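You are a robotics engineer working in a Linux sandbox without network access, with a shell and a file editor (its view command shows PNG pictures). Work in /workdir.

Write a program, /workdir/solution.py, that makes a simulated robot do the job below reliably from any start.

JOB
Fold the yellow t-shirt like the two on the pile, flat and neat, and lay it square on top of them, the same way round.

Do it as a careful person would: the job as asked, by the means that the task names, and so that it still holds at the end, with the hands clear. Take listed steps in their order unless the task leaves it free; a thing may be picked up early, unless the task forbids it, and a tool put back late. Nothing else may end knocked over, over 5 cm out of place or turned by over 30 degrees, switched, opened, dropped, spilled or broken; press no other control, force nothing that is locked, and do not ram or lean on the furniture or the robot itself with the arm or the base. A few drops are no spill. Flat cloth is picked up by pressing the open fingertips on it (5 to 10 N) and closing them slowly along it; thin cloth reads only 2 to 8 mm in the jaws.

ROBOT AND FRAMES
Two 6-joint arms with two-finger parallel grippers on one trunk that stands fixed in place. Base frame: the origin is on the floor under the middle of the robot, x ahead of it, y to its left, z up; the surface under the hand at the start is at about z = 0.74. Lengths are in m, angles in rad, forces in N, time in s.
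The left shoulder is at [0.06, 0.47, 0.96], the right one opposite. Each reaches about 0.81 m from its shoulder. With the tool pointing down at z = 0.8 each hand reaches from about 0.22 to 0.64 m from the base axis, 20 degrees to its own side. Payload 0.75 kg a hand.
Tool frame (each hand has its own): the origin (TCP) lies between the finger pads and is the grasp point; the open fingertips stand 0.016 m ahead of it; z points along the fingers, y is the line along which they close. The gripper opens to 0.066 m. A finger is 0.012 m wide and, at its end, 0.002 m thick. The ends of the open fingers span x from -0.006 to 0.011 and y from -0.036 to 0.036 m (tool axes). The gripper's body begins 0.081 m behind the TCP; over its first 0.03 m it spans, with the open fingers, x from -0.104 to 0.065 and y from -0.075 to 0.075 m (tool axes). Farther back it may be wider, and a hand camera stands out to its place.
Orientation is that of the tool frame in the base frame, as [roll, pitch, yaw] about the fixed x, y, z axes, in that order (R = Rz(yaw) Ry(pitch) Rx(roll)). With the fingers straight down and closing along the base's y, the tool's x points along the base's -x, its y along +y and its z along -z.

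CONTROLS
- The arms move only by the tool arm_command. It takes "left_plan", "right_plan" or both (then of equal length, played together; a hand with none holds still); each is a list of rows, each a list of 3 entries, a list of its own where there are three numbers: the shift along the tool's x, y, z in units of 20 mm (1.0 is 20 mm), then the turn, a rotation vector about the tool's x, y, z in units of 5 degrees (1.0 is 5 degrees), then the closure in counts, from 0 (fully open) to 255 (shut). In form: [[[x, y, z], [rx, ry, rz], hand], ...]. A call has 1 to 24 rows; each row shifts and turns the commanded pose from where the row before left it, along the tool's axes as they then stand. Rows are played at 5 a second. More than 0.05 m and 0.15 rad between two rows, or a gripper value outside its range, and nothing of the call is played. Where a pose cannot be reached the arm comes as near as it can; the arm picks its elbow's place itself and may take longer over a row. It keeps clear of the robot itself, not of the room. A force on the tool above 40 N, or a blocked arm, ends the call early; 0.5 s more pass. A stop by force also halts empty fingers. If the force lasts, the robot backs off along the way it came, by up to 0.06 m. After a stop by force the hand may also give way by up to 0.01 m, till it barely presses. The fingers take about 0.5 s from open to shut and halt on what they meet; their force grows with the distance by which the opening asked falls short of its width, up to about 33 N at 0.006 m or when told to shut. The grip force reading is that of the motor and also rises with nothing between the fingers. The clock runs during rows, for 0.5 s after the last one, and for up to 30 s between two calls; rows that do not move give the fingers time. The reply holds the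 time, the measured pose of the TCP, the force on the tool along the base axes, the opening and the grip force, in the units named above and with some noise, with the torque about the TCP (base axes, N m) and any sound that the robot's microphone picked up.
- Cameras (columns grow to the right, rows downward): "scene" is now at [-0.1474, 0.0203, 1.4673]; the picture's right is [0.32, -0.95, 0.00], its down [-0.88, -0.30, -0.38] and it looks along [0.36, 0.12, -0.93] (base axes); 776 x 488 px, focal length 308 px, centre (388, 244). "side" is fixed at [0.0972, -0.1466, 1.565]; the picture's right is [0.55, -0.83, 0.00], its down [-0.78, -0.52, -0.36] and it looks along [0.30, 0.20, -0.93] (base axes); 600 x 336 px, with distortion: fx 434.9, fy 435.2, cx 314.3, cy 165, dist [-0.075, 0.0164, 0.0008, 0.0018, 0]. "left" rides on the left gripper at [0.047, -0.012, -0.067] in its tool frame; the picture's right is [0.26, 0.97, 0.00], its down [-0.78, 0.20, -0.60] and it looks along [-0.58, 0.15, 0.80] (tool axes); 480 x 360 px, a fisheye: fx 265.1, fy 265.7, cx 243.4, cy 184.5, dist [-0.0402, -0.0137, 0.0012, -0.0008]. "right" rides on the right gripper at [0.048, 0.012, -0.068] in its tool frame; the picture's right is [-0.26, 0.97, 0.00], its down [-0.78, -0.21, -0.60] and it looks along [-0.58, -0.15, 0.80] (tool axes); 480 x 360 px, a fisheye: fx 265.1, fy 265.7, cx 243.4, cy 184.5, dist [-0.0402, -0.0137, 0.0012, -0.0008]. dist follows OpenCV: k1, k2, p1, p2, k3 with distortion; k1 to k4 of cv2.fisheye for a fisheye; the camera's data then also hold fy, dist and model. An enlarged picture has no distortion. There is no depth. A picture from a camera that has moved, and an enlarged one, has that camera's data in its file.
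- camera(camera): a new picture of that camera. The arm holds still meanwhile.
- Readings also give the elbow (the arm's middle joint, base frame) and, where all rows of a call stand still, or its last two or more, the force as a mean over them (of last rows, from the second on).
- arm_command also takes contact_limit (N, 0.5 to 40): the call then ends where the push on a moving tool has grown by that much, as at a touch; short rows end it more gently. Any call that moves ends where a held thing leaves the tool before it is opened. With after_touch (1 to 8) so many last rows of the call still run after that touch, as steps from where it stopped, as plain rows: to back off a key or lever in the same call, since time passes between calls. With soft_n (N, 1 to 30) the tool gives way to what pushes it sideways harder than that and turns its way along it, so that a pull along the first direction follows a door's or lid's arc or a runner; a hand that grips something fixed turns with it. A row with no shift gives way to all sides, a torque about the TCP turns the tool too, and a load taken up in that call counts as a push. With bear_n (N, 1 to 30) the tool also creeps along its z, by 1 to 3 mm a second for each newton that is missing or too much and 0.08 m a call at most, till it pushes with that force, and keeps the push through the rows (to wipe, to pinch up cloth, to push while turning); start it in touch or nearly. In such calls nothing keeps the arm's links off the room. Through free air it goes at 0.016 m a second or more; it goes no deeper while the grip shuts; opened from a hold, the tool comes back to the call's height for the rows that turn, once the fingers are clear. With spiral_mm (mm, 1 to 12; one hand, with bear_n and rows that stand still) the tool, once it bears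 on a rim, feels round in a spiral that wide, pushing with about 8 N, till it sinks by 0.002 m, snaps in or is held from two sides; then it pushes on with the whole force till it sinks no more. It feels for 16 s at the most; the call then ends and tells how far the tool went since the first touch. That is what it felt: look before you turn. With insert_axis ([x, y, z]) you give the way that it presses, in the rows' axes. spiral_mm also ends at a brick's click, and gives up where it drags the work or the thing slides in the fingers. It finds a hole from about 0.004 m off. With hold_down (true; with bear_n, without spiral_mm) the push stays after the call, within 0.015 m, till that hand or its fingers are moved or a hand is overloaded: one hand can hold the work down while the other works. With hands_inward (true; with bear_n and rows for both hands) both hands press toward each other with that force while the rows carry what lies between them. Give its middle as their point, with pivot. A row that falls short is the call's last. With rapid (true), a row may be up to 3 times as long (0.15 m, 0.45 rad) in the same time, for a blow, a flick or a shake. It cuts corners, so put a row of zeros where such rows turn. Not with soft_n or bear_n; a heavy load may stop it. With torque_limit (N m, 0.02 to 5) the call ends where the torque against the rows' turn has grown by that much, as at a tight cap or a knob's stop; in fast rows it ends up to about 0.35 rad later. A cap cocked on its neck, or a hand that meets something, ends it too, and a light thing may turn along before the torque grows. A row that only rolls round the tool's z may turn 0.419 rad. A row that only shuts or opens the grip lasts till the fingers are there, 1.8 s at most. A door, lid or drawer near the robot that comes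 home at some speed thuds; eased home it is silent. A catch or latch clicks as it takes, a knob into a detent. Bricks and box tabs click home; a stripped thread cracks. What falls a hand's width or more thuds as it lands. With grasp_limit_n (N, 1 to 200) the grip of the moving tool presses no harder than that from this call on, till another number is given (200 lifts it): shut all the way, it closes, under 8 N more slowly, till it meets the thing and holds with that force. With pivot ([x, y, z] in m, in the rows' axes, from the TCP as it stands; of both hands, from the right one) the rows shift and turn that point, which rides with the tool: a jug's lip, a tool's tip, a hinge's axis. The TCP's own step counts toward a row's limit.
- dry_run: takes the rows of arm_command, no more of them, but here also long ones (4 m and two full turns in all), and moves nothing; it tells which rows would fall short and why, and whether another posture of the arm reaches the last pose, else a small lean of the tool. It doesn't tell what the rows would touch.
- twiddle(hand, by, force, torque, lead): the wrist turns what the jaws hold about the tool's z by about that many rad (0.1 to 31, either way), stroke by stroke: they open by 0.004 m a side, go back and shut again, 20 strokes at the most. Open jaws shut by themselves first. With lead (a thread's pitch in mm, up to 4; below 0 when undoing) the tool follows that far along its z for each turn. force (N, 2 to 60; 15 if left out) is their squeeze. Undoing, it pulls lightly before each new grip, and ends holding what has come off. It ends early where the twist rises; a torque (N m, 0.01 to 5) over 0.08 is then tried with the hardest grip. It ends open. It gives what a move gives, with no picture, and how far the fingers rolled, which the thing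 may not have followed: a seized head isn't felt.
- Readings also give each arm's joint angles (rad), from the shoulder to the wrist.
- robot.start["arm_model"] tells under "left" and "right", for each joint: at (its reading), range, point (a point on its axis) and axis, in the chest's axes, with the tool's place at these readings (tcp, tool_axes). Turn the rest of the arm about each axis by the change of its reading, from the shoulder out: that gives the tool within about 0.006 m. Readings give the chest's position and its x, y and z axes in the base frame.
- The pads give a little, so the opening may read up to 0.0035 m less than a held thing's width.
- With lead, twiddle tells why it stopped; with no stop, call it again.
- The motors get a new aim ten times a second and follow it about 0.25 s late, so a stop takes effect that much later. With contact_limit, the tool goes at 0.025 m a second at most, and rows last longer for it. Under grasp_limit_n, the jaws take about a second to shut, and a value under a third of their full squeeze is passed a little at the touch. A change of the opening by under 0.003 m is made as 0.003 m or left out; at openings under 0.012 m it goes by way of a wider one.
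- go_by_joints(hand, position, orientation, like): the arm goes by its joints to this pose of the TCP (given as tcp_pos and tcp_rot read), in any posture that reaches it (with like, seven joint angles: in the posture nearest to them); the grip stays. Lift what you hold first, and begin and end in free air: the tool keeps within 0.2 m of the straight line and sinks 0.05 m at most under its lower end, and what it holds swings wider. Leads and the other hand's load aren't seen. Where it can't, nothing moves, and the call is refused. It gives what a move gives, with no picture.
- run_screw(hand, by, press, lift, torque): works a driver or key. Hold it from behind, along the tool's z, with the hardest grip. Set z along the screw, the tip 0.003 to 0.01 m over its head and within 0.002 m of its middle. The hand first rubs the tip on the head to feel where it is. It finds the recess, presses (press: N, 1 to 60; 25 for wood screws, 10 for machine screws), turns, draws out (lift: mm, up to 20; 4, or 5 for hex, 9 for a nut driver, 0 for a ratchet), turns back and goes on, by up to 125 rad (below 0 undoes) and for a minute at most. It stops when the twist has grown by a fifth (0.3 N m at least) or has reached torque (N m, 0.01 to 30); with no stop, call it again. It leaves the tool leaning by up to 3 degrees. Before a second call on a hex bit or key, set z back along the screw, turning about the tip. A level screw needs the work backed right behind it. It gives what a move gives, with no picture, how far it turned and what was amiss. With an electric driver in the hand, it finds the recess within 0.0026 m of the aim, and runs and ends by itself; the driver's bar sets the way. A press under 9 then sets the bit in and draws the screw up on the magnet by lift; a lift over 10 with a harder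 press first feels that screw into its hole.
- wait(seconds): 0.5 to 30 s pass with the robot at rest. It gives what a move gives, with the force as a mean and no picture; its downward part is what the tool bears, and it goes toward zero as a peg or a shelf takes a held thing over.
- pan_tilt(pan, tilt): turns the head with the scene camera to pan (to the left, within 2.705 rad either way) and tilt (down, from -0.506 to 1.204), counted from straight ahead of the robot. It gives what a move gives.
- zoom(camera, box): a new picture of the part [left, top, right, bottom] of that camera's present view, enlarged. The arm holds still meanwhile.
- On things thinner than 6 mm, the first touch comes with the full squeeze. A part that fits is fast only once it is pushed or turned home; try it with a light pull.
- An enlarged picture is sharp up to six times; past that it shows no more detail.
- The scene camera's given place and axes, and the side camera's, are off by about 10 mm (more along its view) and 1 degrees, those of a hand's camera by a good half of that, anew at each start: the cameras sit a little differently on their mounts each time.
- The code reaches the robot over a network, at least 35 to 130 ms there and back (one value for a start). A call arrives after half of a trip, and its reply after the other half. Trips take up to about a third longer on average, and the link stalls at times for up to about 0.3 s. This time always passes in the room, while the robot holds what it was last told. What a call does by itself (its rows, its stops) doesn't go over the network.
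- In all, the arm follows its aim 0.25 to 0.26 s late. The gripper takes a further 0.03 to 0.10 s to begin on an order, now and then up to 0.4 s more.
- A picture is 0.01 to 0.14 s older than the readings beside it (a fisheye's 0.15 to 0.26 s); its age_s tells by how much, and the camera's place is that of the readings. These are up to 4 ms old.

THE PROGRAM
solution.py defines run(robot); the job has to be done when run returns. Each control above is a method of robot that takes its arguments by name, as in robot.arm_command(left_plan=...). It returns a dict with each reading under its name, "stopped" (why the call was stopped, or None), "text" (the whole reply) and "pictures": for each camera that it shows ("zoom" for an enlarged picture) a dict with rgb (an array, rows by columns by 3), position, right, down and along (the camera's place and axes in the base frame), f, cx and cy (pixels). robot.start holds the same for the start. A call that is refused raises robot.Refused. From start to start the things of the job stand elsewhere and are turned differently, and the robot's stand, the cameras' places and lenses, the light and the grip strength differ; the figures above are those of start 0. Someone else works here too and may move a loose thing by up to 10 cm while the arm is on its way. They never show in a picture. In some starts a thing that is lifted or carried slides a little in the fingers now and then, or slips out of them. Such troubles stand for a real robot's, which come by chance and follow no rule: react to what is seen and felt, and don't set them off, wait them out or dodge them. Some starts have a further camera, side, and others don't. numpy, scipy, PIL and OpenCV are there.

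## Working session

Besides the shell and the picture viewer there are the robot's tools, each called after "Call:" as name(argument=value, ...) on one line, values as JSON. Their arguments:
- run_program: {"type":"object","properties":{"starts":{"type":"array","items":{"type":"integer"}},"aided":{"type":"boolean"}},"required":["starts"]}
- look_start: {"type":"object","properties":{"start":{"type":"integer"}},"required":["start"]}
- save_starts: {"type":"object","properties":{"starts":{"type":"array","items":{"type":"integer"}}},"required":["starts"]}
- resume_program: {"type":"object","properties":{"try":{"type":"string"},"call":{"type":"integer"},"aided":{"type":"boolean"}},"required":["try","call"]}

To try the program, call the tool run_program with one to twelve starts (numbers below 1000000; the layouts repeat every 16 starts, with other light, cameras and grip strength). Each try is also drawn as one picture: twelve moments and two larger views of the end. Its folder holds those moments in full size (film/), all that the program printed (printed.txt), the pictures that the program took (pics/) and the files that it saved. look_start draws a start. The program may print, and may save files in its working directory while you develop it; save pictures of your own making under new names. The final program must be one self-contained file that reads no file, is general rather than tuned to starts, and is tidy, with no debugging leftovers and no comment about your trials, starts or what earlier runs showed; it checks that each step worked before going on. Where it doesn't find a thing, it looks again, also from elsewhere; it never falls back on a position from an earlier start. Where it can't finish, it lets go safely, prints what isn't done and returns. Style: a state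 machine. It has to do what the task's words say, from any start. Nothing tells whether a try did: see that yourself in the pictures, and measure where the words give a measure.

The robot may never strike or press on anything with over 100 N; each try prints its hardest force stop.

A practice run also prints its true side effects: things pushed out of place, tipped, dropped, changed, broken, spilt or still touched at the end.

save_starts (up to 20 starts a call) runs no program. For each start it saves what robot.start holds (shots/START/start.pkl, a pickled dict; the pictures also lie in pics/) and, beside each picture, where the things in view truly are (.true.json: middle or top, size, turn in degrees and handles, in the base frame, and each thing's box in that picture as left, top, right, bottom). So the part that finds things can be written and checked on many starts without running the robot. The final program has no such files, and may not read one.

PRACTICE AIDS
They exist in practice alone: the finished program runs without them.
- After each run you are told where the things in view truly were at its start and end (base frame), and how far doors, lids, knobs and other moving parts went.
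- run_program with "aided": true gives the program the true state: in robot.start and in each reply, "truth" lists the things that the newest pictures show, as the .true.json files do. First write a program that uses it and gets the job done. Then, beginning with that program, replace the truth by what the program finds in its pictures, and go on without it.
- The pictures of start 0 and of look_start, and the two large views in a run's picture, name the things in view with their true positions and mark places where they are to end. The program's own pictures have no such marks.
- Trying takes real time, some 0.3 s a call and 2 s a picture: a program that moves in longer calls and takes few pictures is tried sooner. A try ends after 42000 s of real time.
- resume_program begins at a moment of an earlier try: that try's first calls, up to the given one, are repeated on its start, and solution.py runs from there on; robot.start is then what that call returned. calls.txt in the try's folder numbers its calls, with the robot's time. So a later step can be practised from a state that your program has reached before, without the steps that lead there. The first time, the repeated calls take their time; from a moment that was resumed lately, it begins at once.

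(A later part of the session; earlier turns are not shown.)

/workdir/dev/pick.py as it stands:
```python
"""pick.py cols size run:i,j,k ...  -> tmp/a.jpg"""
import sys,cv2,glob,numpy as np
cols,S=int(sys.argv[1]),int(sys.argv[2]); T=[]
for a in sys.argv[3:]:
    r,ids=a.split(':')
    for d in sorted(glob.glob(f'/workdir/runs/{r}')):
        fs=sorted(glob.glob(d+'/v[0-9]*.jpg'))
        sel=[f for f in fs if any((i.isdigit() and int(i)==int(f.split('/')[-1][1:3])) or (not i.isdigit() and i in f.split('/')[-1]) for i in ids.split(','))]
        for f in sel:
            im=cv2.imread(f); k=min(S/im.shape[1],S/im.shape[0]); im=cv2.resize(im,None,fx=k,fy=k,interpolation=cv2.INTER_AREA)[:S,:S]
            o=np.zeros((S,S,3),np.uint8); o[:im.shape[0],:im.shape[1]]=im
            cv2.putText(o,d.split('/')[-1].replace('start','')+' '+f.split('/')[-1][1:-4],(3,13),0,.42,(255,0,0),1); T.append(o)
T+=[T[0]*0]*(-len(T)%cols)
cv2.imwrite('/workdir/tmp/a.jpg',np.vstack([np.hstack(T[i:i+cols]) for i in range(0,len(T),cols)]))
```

```bash
cd /workdir; grep -v "pile ends" runs/073_start183/log.txt | cut -c1-190 | grep -v "n=1 " ; cd dev; python3 pick.py 4 390 '073_start183:0,1,2,3,4,5,6,7,8'
```

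```text
VARIANT 0
STATE hang_by_hem call=95 t=119.6 real=514
   pinch left meet [0.355 0.094] place [0.349 0.092] cost 0.15 fingers [ 0.107 -0.276 -0.955] y [0.933 0.36  0.   ] right meet [ 0.389 -0.143] place [ 0.383 -0.143] cost 0.27 fingers [ 0.024
  . t=122.4 real=522 n=11 l:[0.346 0.096 0.789] lag[-3  4  4] F[-5  6  3] o=42.2 r:[ 0.381 -0.148  0.788] lag[-2 -5  3] F[-5 -4  3] o=42.2
  . t=123.6 real=534 n=3 l:[0.35  0.091 0.753] lag[-1  2  6] F[-5  6  4] o=42.2 r:[ 0.384 -0.146  0.747] lag[-1 -7  0] F[-7 -6  5] o=42.2
   roll left 0.1 T[0.22, 0.2, -0.09] right -0.3 T[-0.27, 0.52, 0.18]
   depth left 0.0110 0.0117
   depth right 0.0093 0.0093
  . t=128.0 real=609 n=9 l:[0.35  0.094 0.764] lag[-7  2 -6] F[ 2 -3 -7] o=3.2 r:[ 0.386 -0.144  0.761] lag[-4 -5 -9] F[-2 -1 -7] o=2.9
   spot [ 0.66 -0.08] [-1.  0.] 0.24485538679380892
  . t=129.3 real=630 n=2 l:[0.348 0.095 0.833] lag[-9  4 -7] F[ 0 -1 -7] o=3.2 r:[ 0.388 -0.142  0.828] lag[ -2  -3 -12] F[-1  0 -7] o=2.9
  . t=133.3 real=692 n=16 l:[0.54  0.04  1.145] lag[  0  -3 -15] F[ 6 -5  0] o=3.2 r:[ 0.543 -0.198  1.147] lag[  3   4 -13] F[20  8 10] o=2.9
  . t=138.7 real=774 n=24 l:[0.32  0.044 0.777] lag[-5  2 -3] F[  6 -10  -4] o=3.0 r:[ 0.33  -0.207  0.783] lag[ 5 -5  3] F[2 2 4] o=2.9
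  . t=141.4 real=808 n=7 l:[0.267 0.048 0.828] lag[-3  6 -7] F[ 2 -4 -6] o=22.0 r:[ 0.267 -0.21   0.83 ] lag[-3 -7 -5] F[-2 -1 -7] o=21.9
STATE assess call=107 t=141.4 real=808
  . t=144.6 real=813 n=12 l:[0.235 0.501 1.008] lag[-5  1 -2] F[-3 -3 -6] o=32.1 r:[ 0.237 -0.499  1.008] lag[-3  1 -2] F[-2  2 -6] o=31.9
   hem 0.90 area 0.111 print True frame [ 0.652 -0.053] [-0.996 -0.09 ]
   collar 0.0090 at [0.028 0.01 ] [-0.996 -0.09 ]
STATE hang_by_crease call=111 t=144.6 real=818
   option -1 right 2.34 0.56 [ 0.64 -0.01] [-0.94   0.342]
   pinch right meet [ 0.604 -0.007] place [ 0.607 -0.012] cost 1.97 fingers [ 0.535  0.359 -0.765] y [-0.557  0.831  0.   ] left meet [ 0.283 -0.008] place [ 0.284 -0.014] cost 0.37 fingers 
  . t=149.7 real=828 n=17 r:[ 0.608 -0.016  0.778] lag[ 1 -4 -7] F[-16 -14   4] o=42.0 l:[ 0.284 -0.01   0.789] lag[0 3 4] F[-4 11  3] o=42.2
  . t=150.9 real=840 n=3 r:[ 0.61  -0.012  0.748] lag[ 3 -3  1] F[-15 -14   9] o=41.8 l:[ 0.285 -0.013  0.751] lag[1 3 4] F[-3 10  4] o=42.2
   roll right -0.7 T[-0.05, 0.24, 0.09] left -0.4 T[0.29, 0.09, 0.14]
   depth right 0.0110 0.0129
   depth left 0.0110 0.0110
  . t=155.2 real=914 n=9 r:[ 0.601 -0.012  0.749] lag[ -3  -8 -21] F[17 16 -8] o=2.5 l:[ 0.283 -0.007  0.765] lag[ 0  3 -5] F[  3 -10  -6] o=2.5
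   RETRY ['right', 'left']
  . t=157.7 real=954 n=9 r:[ 0.608 -0.013  0.748] lag[ 2 -5 -8] F[9 7 0] o=42.4 l:[ 0.284 -0.011  0.746] lag[  0   5 -10] F[  2 -10  -8] o=42.0
  . t=159.6 real=981 n=3 r:[ 0.608 -0.014  0.749] lag[ 3 -5  2] F[2 0 5] o=42.4 l:[ 0.285 -0.015  0.753] lag[-1  1  6] F[-2  4  4] o=42.0
   roll right -2.7 T[-0.03, 0.35, 0.0] left -3.8 T[0.3, 0.13, 0.11]
   depth right 0.0110 0.0110
   depth left 0.0110 0.0110
  . t=163.5 real=1060 n=9 r:[ 0.601 -0.012  0.748] lag[  0  -8 -22] F[19 16 -8] o=3.6 l:[ 0.285 -0.008  0.762] lag[ 0  2 -8] F[  4 -12  -7] o=2.5
   RETRY ['left']
  . t=165.8 real=1109 n=9 l:[ 0.285 -0.011  0.744] lag[ -1   5 -12] F[ 2 -4 -8] o=41.8
  . t=167.7 real=1144 n=3 l:[ 0.287 -0.015  0.75 ] lag[-1  0  3] F[-1  2  2] o=41.8
   roll left 3.8 T[0.28, 0.14, 0.11]
   depth left 0.0110 0.0141
  . t=171.6 real=1226 n=9 l:[ 0.288 -0.008  0.762] lag[ 0  2 -8] F[ 3 -8 -6] o=2.9
STATE stretch_crease call=129 t=171.6 real=1226
```

View /workdir/tmp/a.jpg

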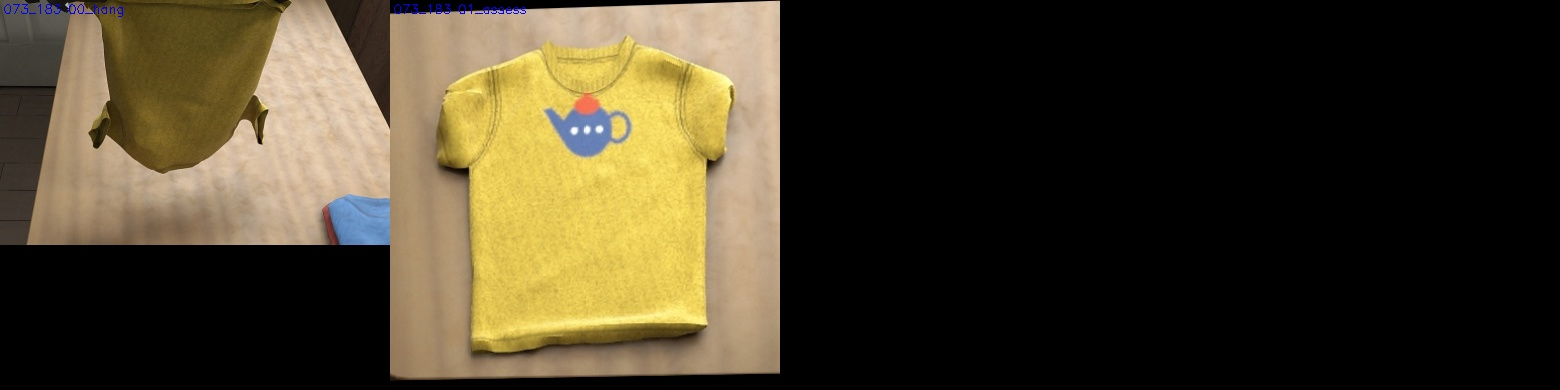

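```bash
cd /workdir; cat dev/build.py | head -30; cp -r dev/src dev/src_074; python3 dev/build.py dev dev/x_par.py dev/x_var.py dev/x_run.py; cd dev; python3 build.py lib x_par.py; timeout 500 python3 mock.py 3 5 2>&1 | tail -8; cd ..; python3 dev/build.py dev dev/x_par.py dev/x_var.py dev/x_run.py; tail -15 solution.py
```

```text
"""build.py final | dev [extra.py]  -> solution.py ;  lib -> dev/sol.py"""
import sys,glob,re
mode=sys.argv[1]
parts=[open(f).read() for f in sorted(glob.glob('/workdir/dev/src/[a-y]*.py'))]
src='\n\n'.join(parts)
if mode=='final':
    src=''.join(l for l in src.splitlines(True) if not l.rstrip().endswith('#D'))
else:
    src+='\n\n'+open('/workdir/dev/src/z_debug.py').read()
    for f in sys.argv[2:]: src+='\n\n'+open(f).read()
compile(src,'solution.py','exec')
open('/workdir/dev/sol.py' if mode=='lib' else '/workdir/solution.py','w').write(src)
Not done: the folded shirt does not lie square on the pile.
3 t=130 reach 0.0000 gap -0.001 lay_op assess hang_b stretc tuck_s check_ take_s lay_on flatte check_ finish {} [0.65 0.11] [-1.  0.]
  shift [0.001 0.055]
Not done: the folded shirt does not lie square on the pile.
5 t=150 reach 0.0000 gap -0.001 lay_op assess hang_b stretc tuck_s check_ fetch_ check_ take_s lay_on flatte check_ finish return finish {('pile', 'return_pile', 'right'): np.float64(0.012)} [0.65 0.06] [-1.  0.]

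LIMIT=150
VARIANTS={}


_checkpoint=checkpoint
def checkpoint(m,state):
    _checkpoint(m,state)
    t=m.arms.reading['time_s']
    if t>LIMIT and state.__name__ in ('open_heap','hang_by_ends','hang_by_hem','hang_by_crease') or t>LIMIT+70: raise KeyboardInterrupt
def run(robot):
    globals().update(VARIANTS.get(start_no(),{}))
    try: Folder(Counted(robot)).run()
    except BaseException:
        import traceback; log(traceback.format_exc()[-900:])
```

Call:
run_program(starts=[188,189,190,191,192,193,194,195,196,197,198,199])

```text
start 188: the program ran to its end; ended at 94 s after 70 calls; force stops 0; side effects: child pile was pushed out of place; child tee is still touched; picture: runs/074_start188/film.png
truly, at the start (base frame, m): yellow t-shirt middle [0.398, 0.009, 0.763], its own corners (two of the hem, then the upper outer ends) [[0.308, 0.024, 0.742], [0.352, -0.057, 0.755], [0.418, -0.093, 0.752], [0.403, 0.117, 0.741]], the middle of its top edge [0.486, -0.062, 0.755], 24% lying open; folded blue t-shirt middle [0.447, -0.284, 0.77], turned -83.0 degrees; folded red t-shirt middle [0.452, -0.275, 0.75], turned -85.0 degrees
truly, at the end (base frame, m): yellow t-shirt middle [0.426, 0.087, 0.752], its own corners (two of the hem, then the upper outer ends) [[0.269, 0.133, 0.742], [0.266, 0.076, 0.742], [0.513, 0.127, 0.748], [0.496, 0.044, 0.741]], the middle of its top edge [0.572, 0.075, 0.742], 40% lying open; folded red t-shirt middle [0.435, -0.203, 0.75], turned -73.0 degrees; folded blue t-shirt middle [0.43, -0.209, 0.77], turned -71.0 degrees

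start 189: the program ran to its end; ended at 117 s after 84 calls; force stops 0; side effects: none; picture: runs/074_start189/film.png
truly, at the start (base frame, m): yellow t-shirt middle [0.327, 0.021, 0.763], its own corners (two of the hem, then the upper outer ends) [[0.236, 0.013, 0.742], [0.298, -0.055, 0.755], [0.37, -0.074, 0.752], [0.305, 0.126, 0.741]], the middle of its top edge [0.429, -0.027, 0.755], 24% lying open; folded blue t-shirt middle [0.348, -0.272, 0.77], turned -72.0 degrees; folded red t-shirt middle [0.351, -0.261, 0.75], turned -75.0 degrees
truly, at the end (base frame, m): yellow t-shirt middle [0.338, -0.277, 0.794], its own corners (two of the hem, then the upper outer ends) [[0.4, -0.224, 0.787], [0.414, -0.319, 0.788], [0.395, -0.253, 0.79], [0.369, -0.276, 0.786]], the middle of its top edge [0.434, -0.234, 0.782], 30% lying open; folded blue t-shirt middle [0.348, -0.272, 0.77], turned -72.0 degrees; folded red t-shirt middle [0.351, -0.261, 0.75], turned -75.0 degrees
The shirt lies folded on the pile.

start 190: the program ran to its end; ended at 154 s after 112 calls; force stops 2, the hardest at 47 N; side effects: none; picture: runs/074_start190/film.png
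truly, at the start (base frame, m): yellow t-shirt middle [0.432, -0.044, 0.763], its own corners (two of the hem, then the upper outer ends) [[0.341, -0.05, 0.742], [0.401, -0.119, 0.755], [0.471, -0.138, 0.753], [0.413, 0.062, 0.741]], the middle of its top edge [0.532, -0.094, 0.755], 23% lying open; folded blue t-shirt middle [0.449, -0.237, 0.77], turned -83.0 degrees; folded red t-shirt middle [0.455, -0.228, 0.75], turned -85.0 degrees
truly, at the end (base frame, m): yellow t-shirt middle [0.475, 0.141, 0.748], its own corners (two of the hem, then the upper outer ends) [[0.325, 0.28, 0.742], [0.339, -0.003, 0.751], [0.492, -0.058, 0.761], [0.483, 0.352, 0.752]], the middle of its top edge [0.564, 0.14, 0.742], 63% lying open; folded blue t-shirt middle [0.449, -0.237, 0.77], turned -83.0 degrees; folded red t-shirt middle [0.455, -0.228, 0.75], turned -85.0 degrees

start 191: the program ran to its end; ended at 113 s after 82 calls; force stops 0; side effects: none; picture: runs/074_start191/film.png
truly, at the start (base frame, m): yellow t-shirt middle [0.399, 0.097, 0.763], its own corners (two of the hem, then the upper outer ends) [[0.309, 0.112, 0.742], [0.353, 0.031, 0.755], [0.419, -0.005, 0.752], [0.404, 0.205, 0.741]], the middle of its top edge [0.487, 0.027, 0.755], 24% lying open; folded blue t-shirt middle [0.439, -0.136, 0.77], turned -84.0 degrees; folded red t-shirt middle [0.444, -0.128, 0.75], turned -86.0 degrees
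truly, at the end (base frame, m): yellow t-shirt middle [0.416, -0.154, 0.795], its own corners (two of the hem, then the upper outer ends) [[0.468, -0.082, 0.789], [0.482, -0.171, 0.791], [0.464, -0.116, 0.795], [0.465, -0.162, 0.789]], the middle of its top edge [0.52, -0.144, 0.782], 30% lying open
The shirt lies folded on the pile.

start 192: the program ran to its end; ended at 151 s after 107 calls; force stops 1, the hardest at 50 N; side effects: none; picture: runs/074_start192/film.png
truly, at the start (base frame, m): yellow t-shirt middle [0.369, -0.062, 0.763], its own corners (two of the hem, then the upper outer ends) [[0.282, -0.093, 0.742], [0.359, -0.142, 0.755], [0.434, -0.143, 0.752], [0.322, 0.035, 0.741]], the middle of its top edge [0.479, -0.083, 0.755], 24% lying open; folded blue t-shirt middle [0.355, -0.246, 0.77], turned -97.0 degrees; folded red t-shirt middle [0.36, -0.241, 0.75], turned -100.0 degrees
truly, at the end (base frame, m): yellow t-shirt middle [0.343, -0.249, 0.794], its own corners (two of the hem, then the upper outer ends) [[0.43, -0.198, 0.784], [0.398, -0.315, 0.79], [0.389, -0.26, 0.808], [0.4, -0.26, 0.789]], the middle of its top edge [0.444, -0.257, 0.782], 30% lying open; folded blue t-shirt middle [0.355, -0.246, 0.77], turned -97.0 degrees; folded red t-shirt middle [0.36, -0.241, 0.75], turned -100.0 degrees
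The shirt lies folded on the pile.

start 193: the program ran to its end; ended at 148 s after 100 calls; force stops 1, the hardest at 48 N; side effects: none; picture: runs/074_start193/film.png
truly, at the start (base frame, m): yellow t-shirt middle [0.421, -0.038, 0.763], its own corners (two of the hem, then the upper outer ends) [[0.33, -0.032, 0.742], [0.38, -0.108, 0.755], [0.449, -0.139, 0.752], [0.416, 0.069, 0.741]], the middle of its top edge [0.514, -0.102, 0.755], 23% lying open; folded blue t-shirt middle [0.505, -0.319, 0.77], turned -74.0 degrees; folded red t-shirt middle [0.509, -0.309, 0.75], turned -77.0 degrees
truly, at the end (base frame, m): yellow t-shirt middle [0.49, -0.324, 0.797], its own corners (two of the hem, then the upper outer ends) [[0.562, -0.264, 0.792], [0.544, -0.326, 0.798], [0.55, -0.297, 0.793], [0.526, -0.381, 0.804]], the middle of its top edge [0.58, -0.284, 0.782], 27% lying open; folded blue t-shirt middle [0.508, -0.322, 0.77], turned -78.0 degrees; folded red t-shirt middle [0.512, -0.315, 0.75], turned -78.0 degrees
The shirt lies folded on the pile.

start 194: the program ran to its end; ended at 118 s after 86 calls; force stops 0; side effects: none; picture: runs/074_start194/film.png
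truly, at the start (base frame, m): yellow t-shirt middle [0.468, 0.116, 0.763], its own corners (two of the hem, then the upper outer ends) [[0.377, 0.11, 0.742], [0.437, 0.041, 0.755], [0.509, 0.02, 0.752], [0.449, 0.222, 0.741]], the middle of its top edge [0.568, 0.065, 0.755], 24% lying open; folded blue t-shirt middle [0.538, -0.18, 0.77], turned -74.0 degrees; folded red t-shirt middle [0.541, -0.17, 0.75], turned -77.0 degrees
truly, at the end (base frame, m): yellow t-shirt middle [0.516, -0.182, 0.796], its own corners (two of the hem, then the upper outer ends) [[0.585, -0.138, 0.787], [0.588, -0.22, 0.787], [0.518, -0.137, 0.808], [0.555, -0.173, 0.796]], the middle of its top edge [0.619, -0.162, 0.782], 29% lying open
The shirt lies folded on the pile.

start 195: the program ran to its end; ended at 108 s after 80 calls; force stops 0; side effects: none; picture: runs/074_start195/film.png
truly, at the start (base frame, m): yellow t-shirt middle [0.335, 0.007, 0.763], its own corners (two of the hem, then the upper outer ends) [[0.244, 0.0, 0.742], [0.305, -0.068, 0.755], [0.377, -0.089, 0.752], [0.315, 0.112, 0.741]], the middle of its top edge [0.436, -0.042, 0.755], 24% lying open; folded blue t-shirt middle [0.345, -0.295, 0.77], turned -80.0 degrees; folded red t-shirt middle [0.349, -0.286, 0.75], turned -83.0 degrees
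truly, at the end (base frame, m): yellow t-shirt middle [0.329, -0.293, 0.796], its own corners (two of the hem, then the upper outer ends) [[0.385, -0.248, 0.785], [0.38, -0.318, 0.801], [0.365, -0.24, 0.795], [0.351, -0.314, 0.803]], the middle of its top edge [0.438, -0.283, 0.782], 27% lying open; folded blue t-shirt middle [0.345, -0.295, 0.77], turned -80.0 degrees; folded red t-shirt middle [0.349, -0.286, 0.75], turned -83.0 degrees
The shirt lies folded on the pile.

start 196: the program ran to its end; ended at 121 s after 85 calls; force stops 0; side effects: none; picture: runs/074_start196/film.png
truly, at the start (base frame, m): yellow t-shirt middle [0.391, -0.001, 0.763], its own corners (two of the hem, then the upper outer ends) [[0.3, -0.007, 0.742], [0.36, -0.076, 0.755], [0.432, -0.097, 0.752], [0.372, 0.105, 0.741]], the middle of its top edge [0.491, -0.052, 0.755], 24% lying open; folded blue t-shirt middle [0.399, -0.245, 0.77], turned -92.0 degrees; folded red t-shirt middle [0.404, -0.24, 0.75], turned -95.0 degrees
truly, at the end (base frame, m): yellow t-shirt middle [0.386, -0.236, 0.796], its own corners (two of the hem, then the upper outer ends) [[0.457, -0.207, 0.784], [0.453, -0.254, 0.802], [0.429, -0.199, 0.81], [0.447, -0.244, 0.797]], the middle of its top edge [0.481, -0.249, 0.782], 29% lying open; folded blue t-shirt middle [0.399, -0.245, 0.77], turned -92.0 degrees; folded red t-shirt middle [0.404, -0.24, 0.75], turned -95.0 degrees
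The shirt lies folded on the pile.

start 197: the program ran to its end; ended at 137 s after 97 calls; force stops 0; side effects: none; picture: runs/074_start197/film.png
truly, at the start (base frame, m): yellow t-shirt middle [0.442, 0.005, 0.763], its own corners (two of the hem, then the upper outer ends) [[0.364, -0.043, 0.742], [0.45, -0.075, 0.755], [0.523, -0.06, 0.751], [0.375, 0.089, 0.741]], the middle of its top edge [0.554, 0.009, 0.755], 24% lying open; folded blue t-shirt middle [0.397, -0.277, 0.77], turned -92.0 degrees; folded red t-shirt middle [0.403, -0.272, 0.75], turned -94.0 degrees
truly, at the end (base frame, m): yellow t-shirt middle [0.393, -0.284, 0.793], its own corners (two of the hem, then the upper outer ends) [[0.46, -0.238, 0.784], [0.444, -0.318, 0.796], [0.463, -0.256, 0.794], [0.443, -0.289, 0.785]], the middle of its top edge [0.499, -0.293, 0.782], 31% lying open; folded blue t-shirt middle [0.401, -0.281, 0.77], turned -88.0 degrees; folded red t-shirt middle [0.408, -0.28, 0.75], turned -89.0 degrees
The shirt lies folded on the pile.

start 198: the program ran to its end; ended at 114 s after 84 calls; force stops 0; side effects: none; picture: runs/074_start198/film.png
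truly, at the start (base frame, m): yellow t-shirt middle [0.414, 0.078, 0.763], its own corners (two of the hem, then the upper outer ends) [[0.341, 0.023, 0.742], [0.429, -0.002, 0.755], [0.501, 0.02, 0.751], [0.341, 0.156, 0.741]], the middle of its top edge [0.526, 0.091, 0.755], 24% lying open; folded blue t-shirt middle [0.403, -0.187, 0.77], turned -103.0 degrees; folded red t-shirt middle [0.407, -0.183, 0.75], turned -106.0 degrees
truly, at the end (base frame, m): yellow t-shirt middle [0.384, -0.187, 0.794], its own corners (two of the hem, then the upper outer ends) [[0.46, -0.175, 0.787], [0.426, -0.221, 0.802], [0.449, -0.162, 0.803], [0.432, -0.194, 0.787]], the middle of its top edge [0.487, -0.21, 0.782], 28% lying open; folded blue t-shirt middle [0.403, -0.187, 0.77], turned -103.0 degrees
The shirt lies folded on the pile.

start 199: the program ran to its end; ended at 173 s after 117 calls; force stops 0; side effects: none; picture: runs/074_start199/film.png
truly, at the start (base frame, m): yellow t-shirt middle [0.396, -0.179, 0.763], its own corners (two of the hem, then the upper outer ends) [[0.31, -0.211, 0.742], [0.388, -0.259, 0.755], [0.463, -0.259, 0.752], [0.348, -0.083, 0.741]], the middle of its top edge [0.507, -0.198, 0.755], 24% lying open; folded blue t-shirt middle [0.415, -0.45, 0.77], turned -96.0 degrees; folded red t-shirt middle [0.42, -0.445, 0.75], turned -99.0 degrees
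truly, at the end (base frame, m): yellow t-shirt middle [0.429, -0.461, 0.791], its own corners (two of the hem, then the upper outer ends) [[0.478, -0.428, 0.789], [0.446, -0.53, 0.791], [0.486, -0.532, 0.789], [0.486, -0.478, 0.783]], the middle of its top edge [0.543, -0.458, 0.764], 35% lying open; folded blue t-shirt middle [0.433, -0.458, 0.77], turned -91.0 degrees; folded red t-shirt middle [0.438, -0.458, 0.75], turned -92.0 degrees
Not done: the folded shirt does not lie square on the pile.
```

```bash
cd /workdir; tail -40 runs/074_start188/log.txt
```

```text
   pile ends [27.641 32.562 36.542 31.621] [0.831 0.852 1.508 0.809]
   pile ends [28.032 33.836 38.507 32.704] [0.752 0.819 1.695 0.734]
   strip [0.157 0.379] [0.613 0.087] [-1.    -0.009] ends 0.020 0.387
   edge [79. 79. 77. 75. 73. 69. 65. 66. 67. 66.]
   edge [78. 78. 77. 77. 79. 80. 78. 72. 67. 65.]
   strip collar 0.009800431127523936 [0.004 0.001] print [-0.003  0.088]
   bumps 0.005 off middle 0.001
   taper 0.026
STATE take_strip call=60 t=78.2 real=1697
   pinch left meet [0.417 0.141] place [0.411 0.141] cost 0.43 fingers [ 0.005 -0.565 -0.825] y [1.    0.009 0.   ] right meet [0.418 0.037] place [0.412 0.037] cost 0.37 fingers [-0.005  0.565 -0.825] y [-1.    -0.009  0.   ]
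  . t=82.2 real=1707 n=15 l:[0.41  0.142 0.788] lag[-1  1  3] F[-5  5  4] o=58.5 r:[0.412 0.034 0.785] lag[ 0 -3  0] F[-8 -8  3] o=58.7
  . t=83.9 real=1755 n=3 l:[0.412 0.141 0.751] lag[0 1 4] F[-6  4  6] o=58.5 r:[0.416 0.041 0.757] lag[ 4  1 10] F[-6 -8 10] o=58.5
  . t=84.7 real=1777 n=1 l:[0.413 0.139 0.75 ] lag[ 2 -1  8] F[-6  5 10] o=58.5
  . t=85.4 real=1802 n=1 l:[0.415 0.137 0.749] lag[ 3 -3 11] F[-6  6 14] o=58.7
   roll left -0.1 T[-0.04, 0.41, -0.25] right -0.5 T[-0.11, -0.08, 0.09]
   depth left 0.0110 0.0110
   depth right 0.0110 0.0110
  . t=87.8 real=1880 n=9 l:[0.416 0.14  0.762] lag[-1 -1 -8] F[ 6 -6 -8] o=5.3 r:[0.416 0.038 0.758] lag[ -2  -2 -12] F[ 6  7 -5] o=5.0
   RETRY ['right']
  . t=90.2 real=1972 n=9 r:[0.417 0.041 0.757] lag[6 1 1] F[ 8  7 -1] o=58.0
  . t=91.0 real=1999 n=1 r:[0.417 0.039 0.758] lag[5 0 2] F[9 7 2] o=58.0
  . t=92.1 real=2042 n=3 r:[0.418 0.043 0.758] lag[ 6  0 11] F[-6 -9 11] o=58.0
   roll right -3.5 T[-0.19, 0.4, 0.24]
   depth right 0.0110 0.0110
  . t=94.5 real=2132 n=9 r:[0.415 0.043 0.758] lag[ -3  -1 -12] F[ 6  8 -5] o=5.8
   RETRY ['left']
Traceback (most recent call last):
  File "solution.py", line 1779, in run
    try: Folder(Counted(robot)).run()
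         ~~~~~~~~~~~~~~~~~~~~~~~~~~^^
  File "solution.py", line 1654, in run
    state = state()
  File "solution.py", line 1517, in take_strip
    self.pinch(grips)
    ~~~~~~~~~~^^^^^^^
  File "solution.py", line 1152, in pinch
    self.press({hand: strokes[hand][::-1] for hand in shifts}, 0.016)
                      ~~~~~~~^^^^^^
KeyError: 'left'
```

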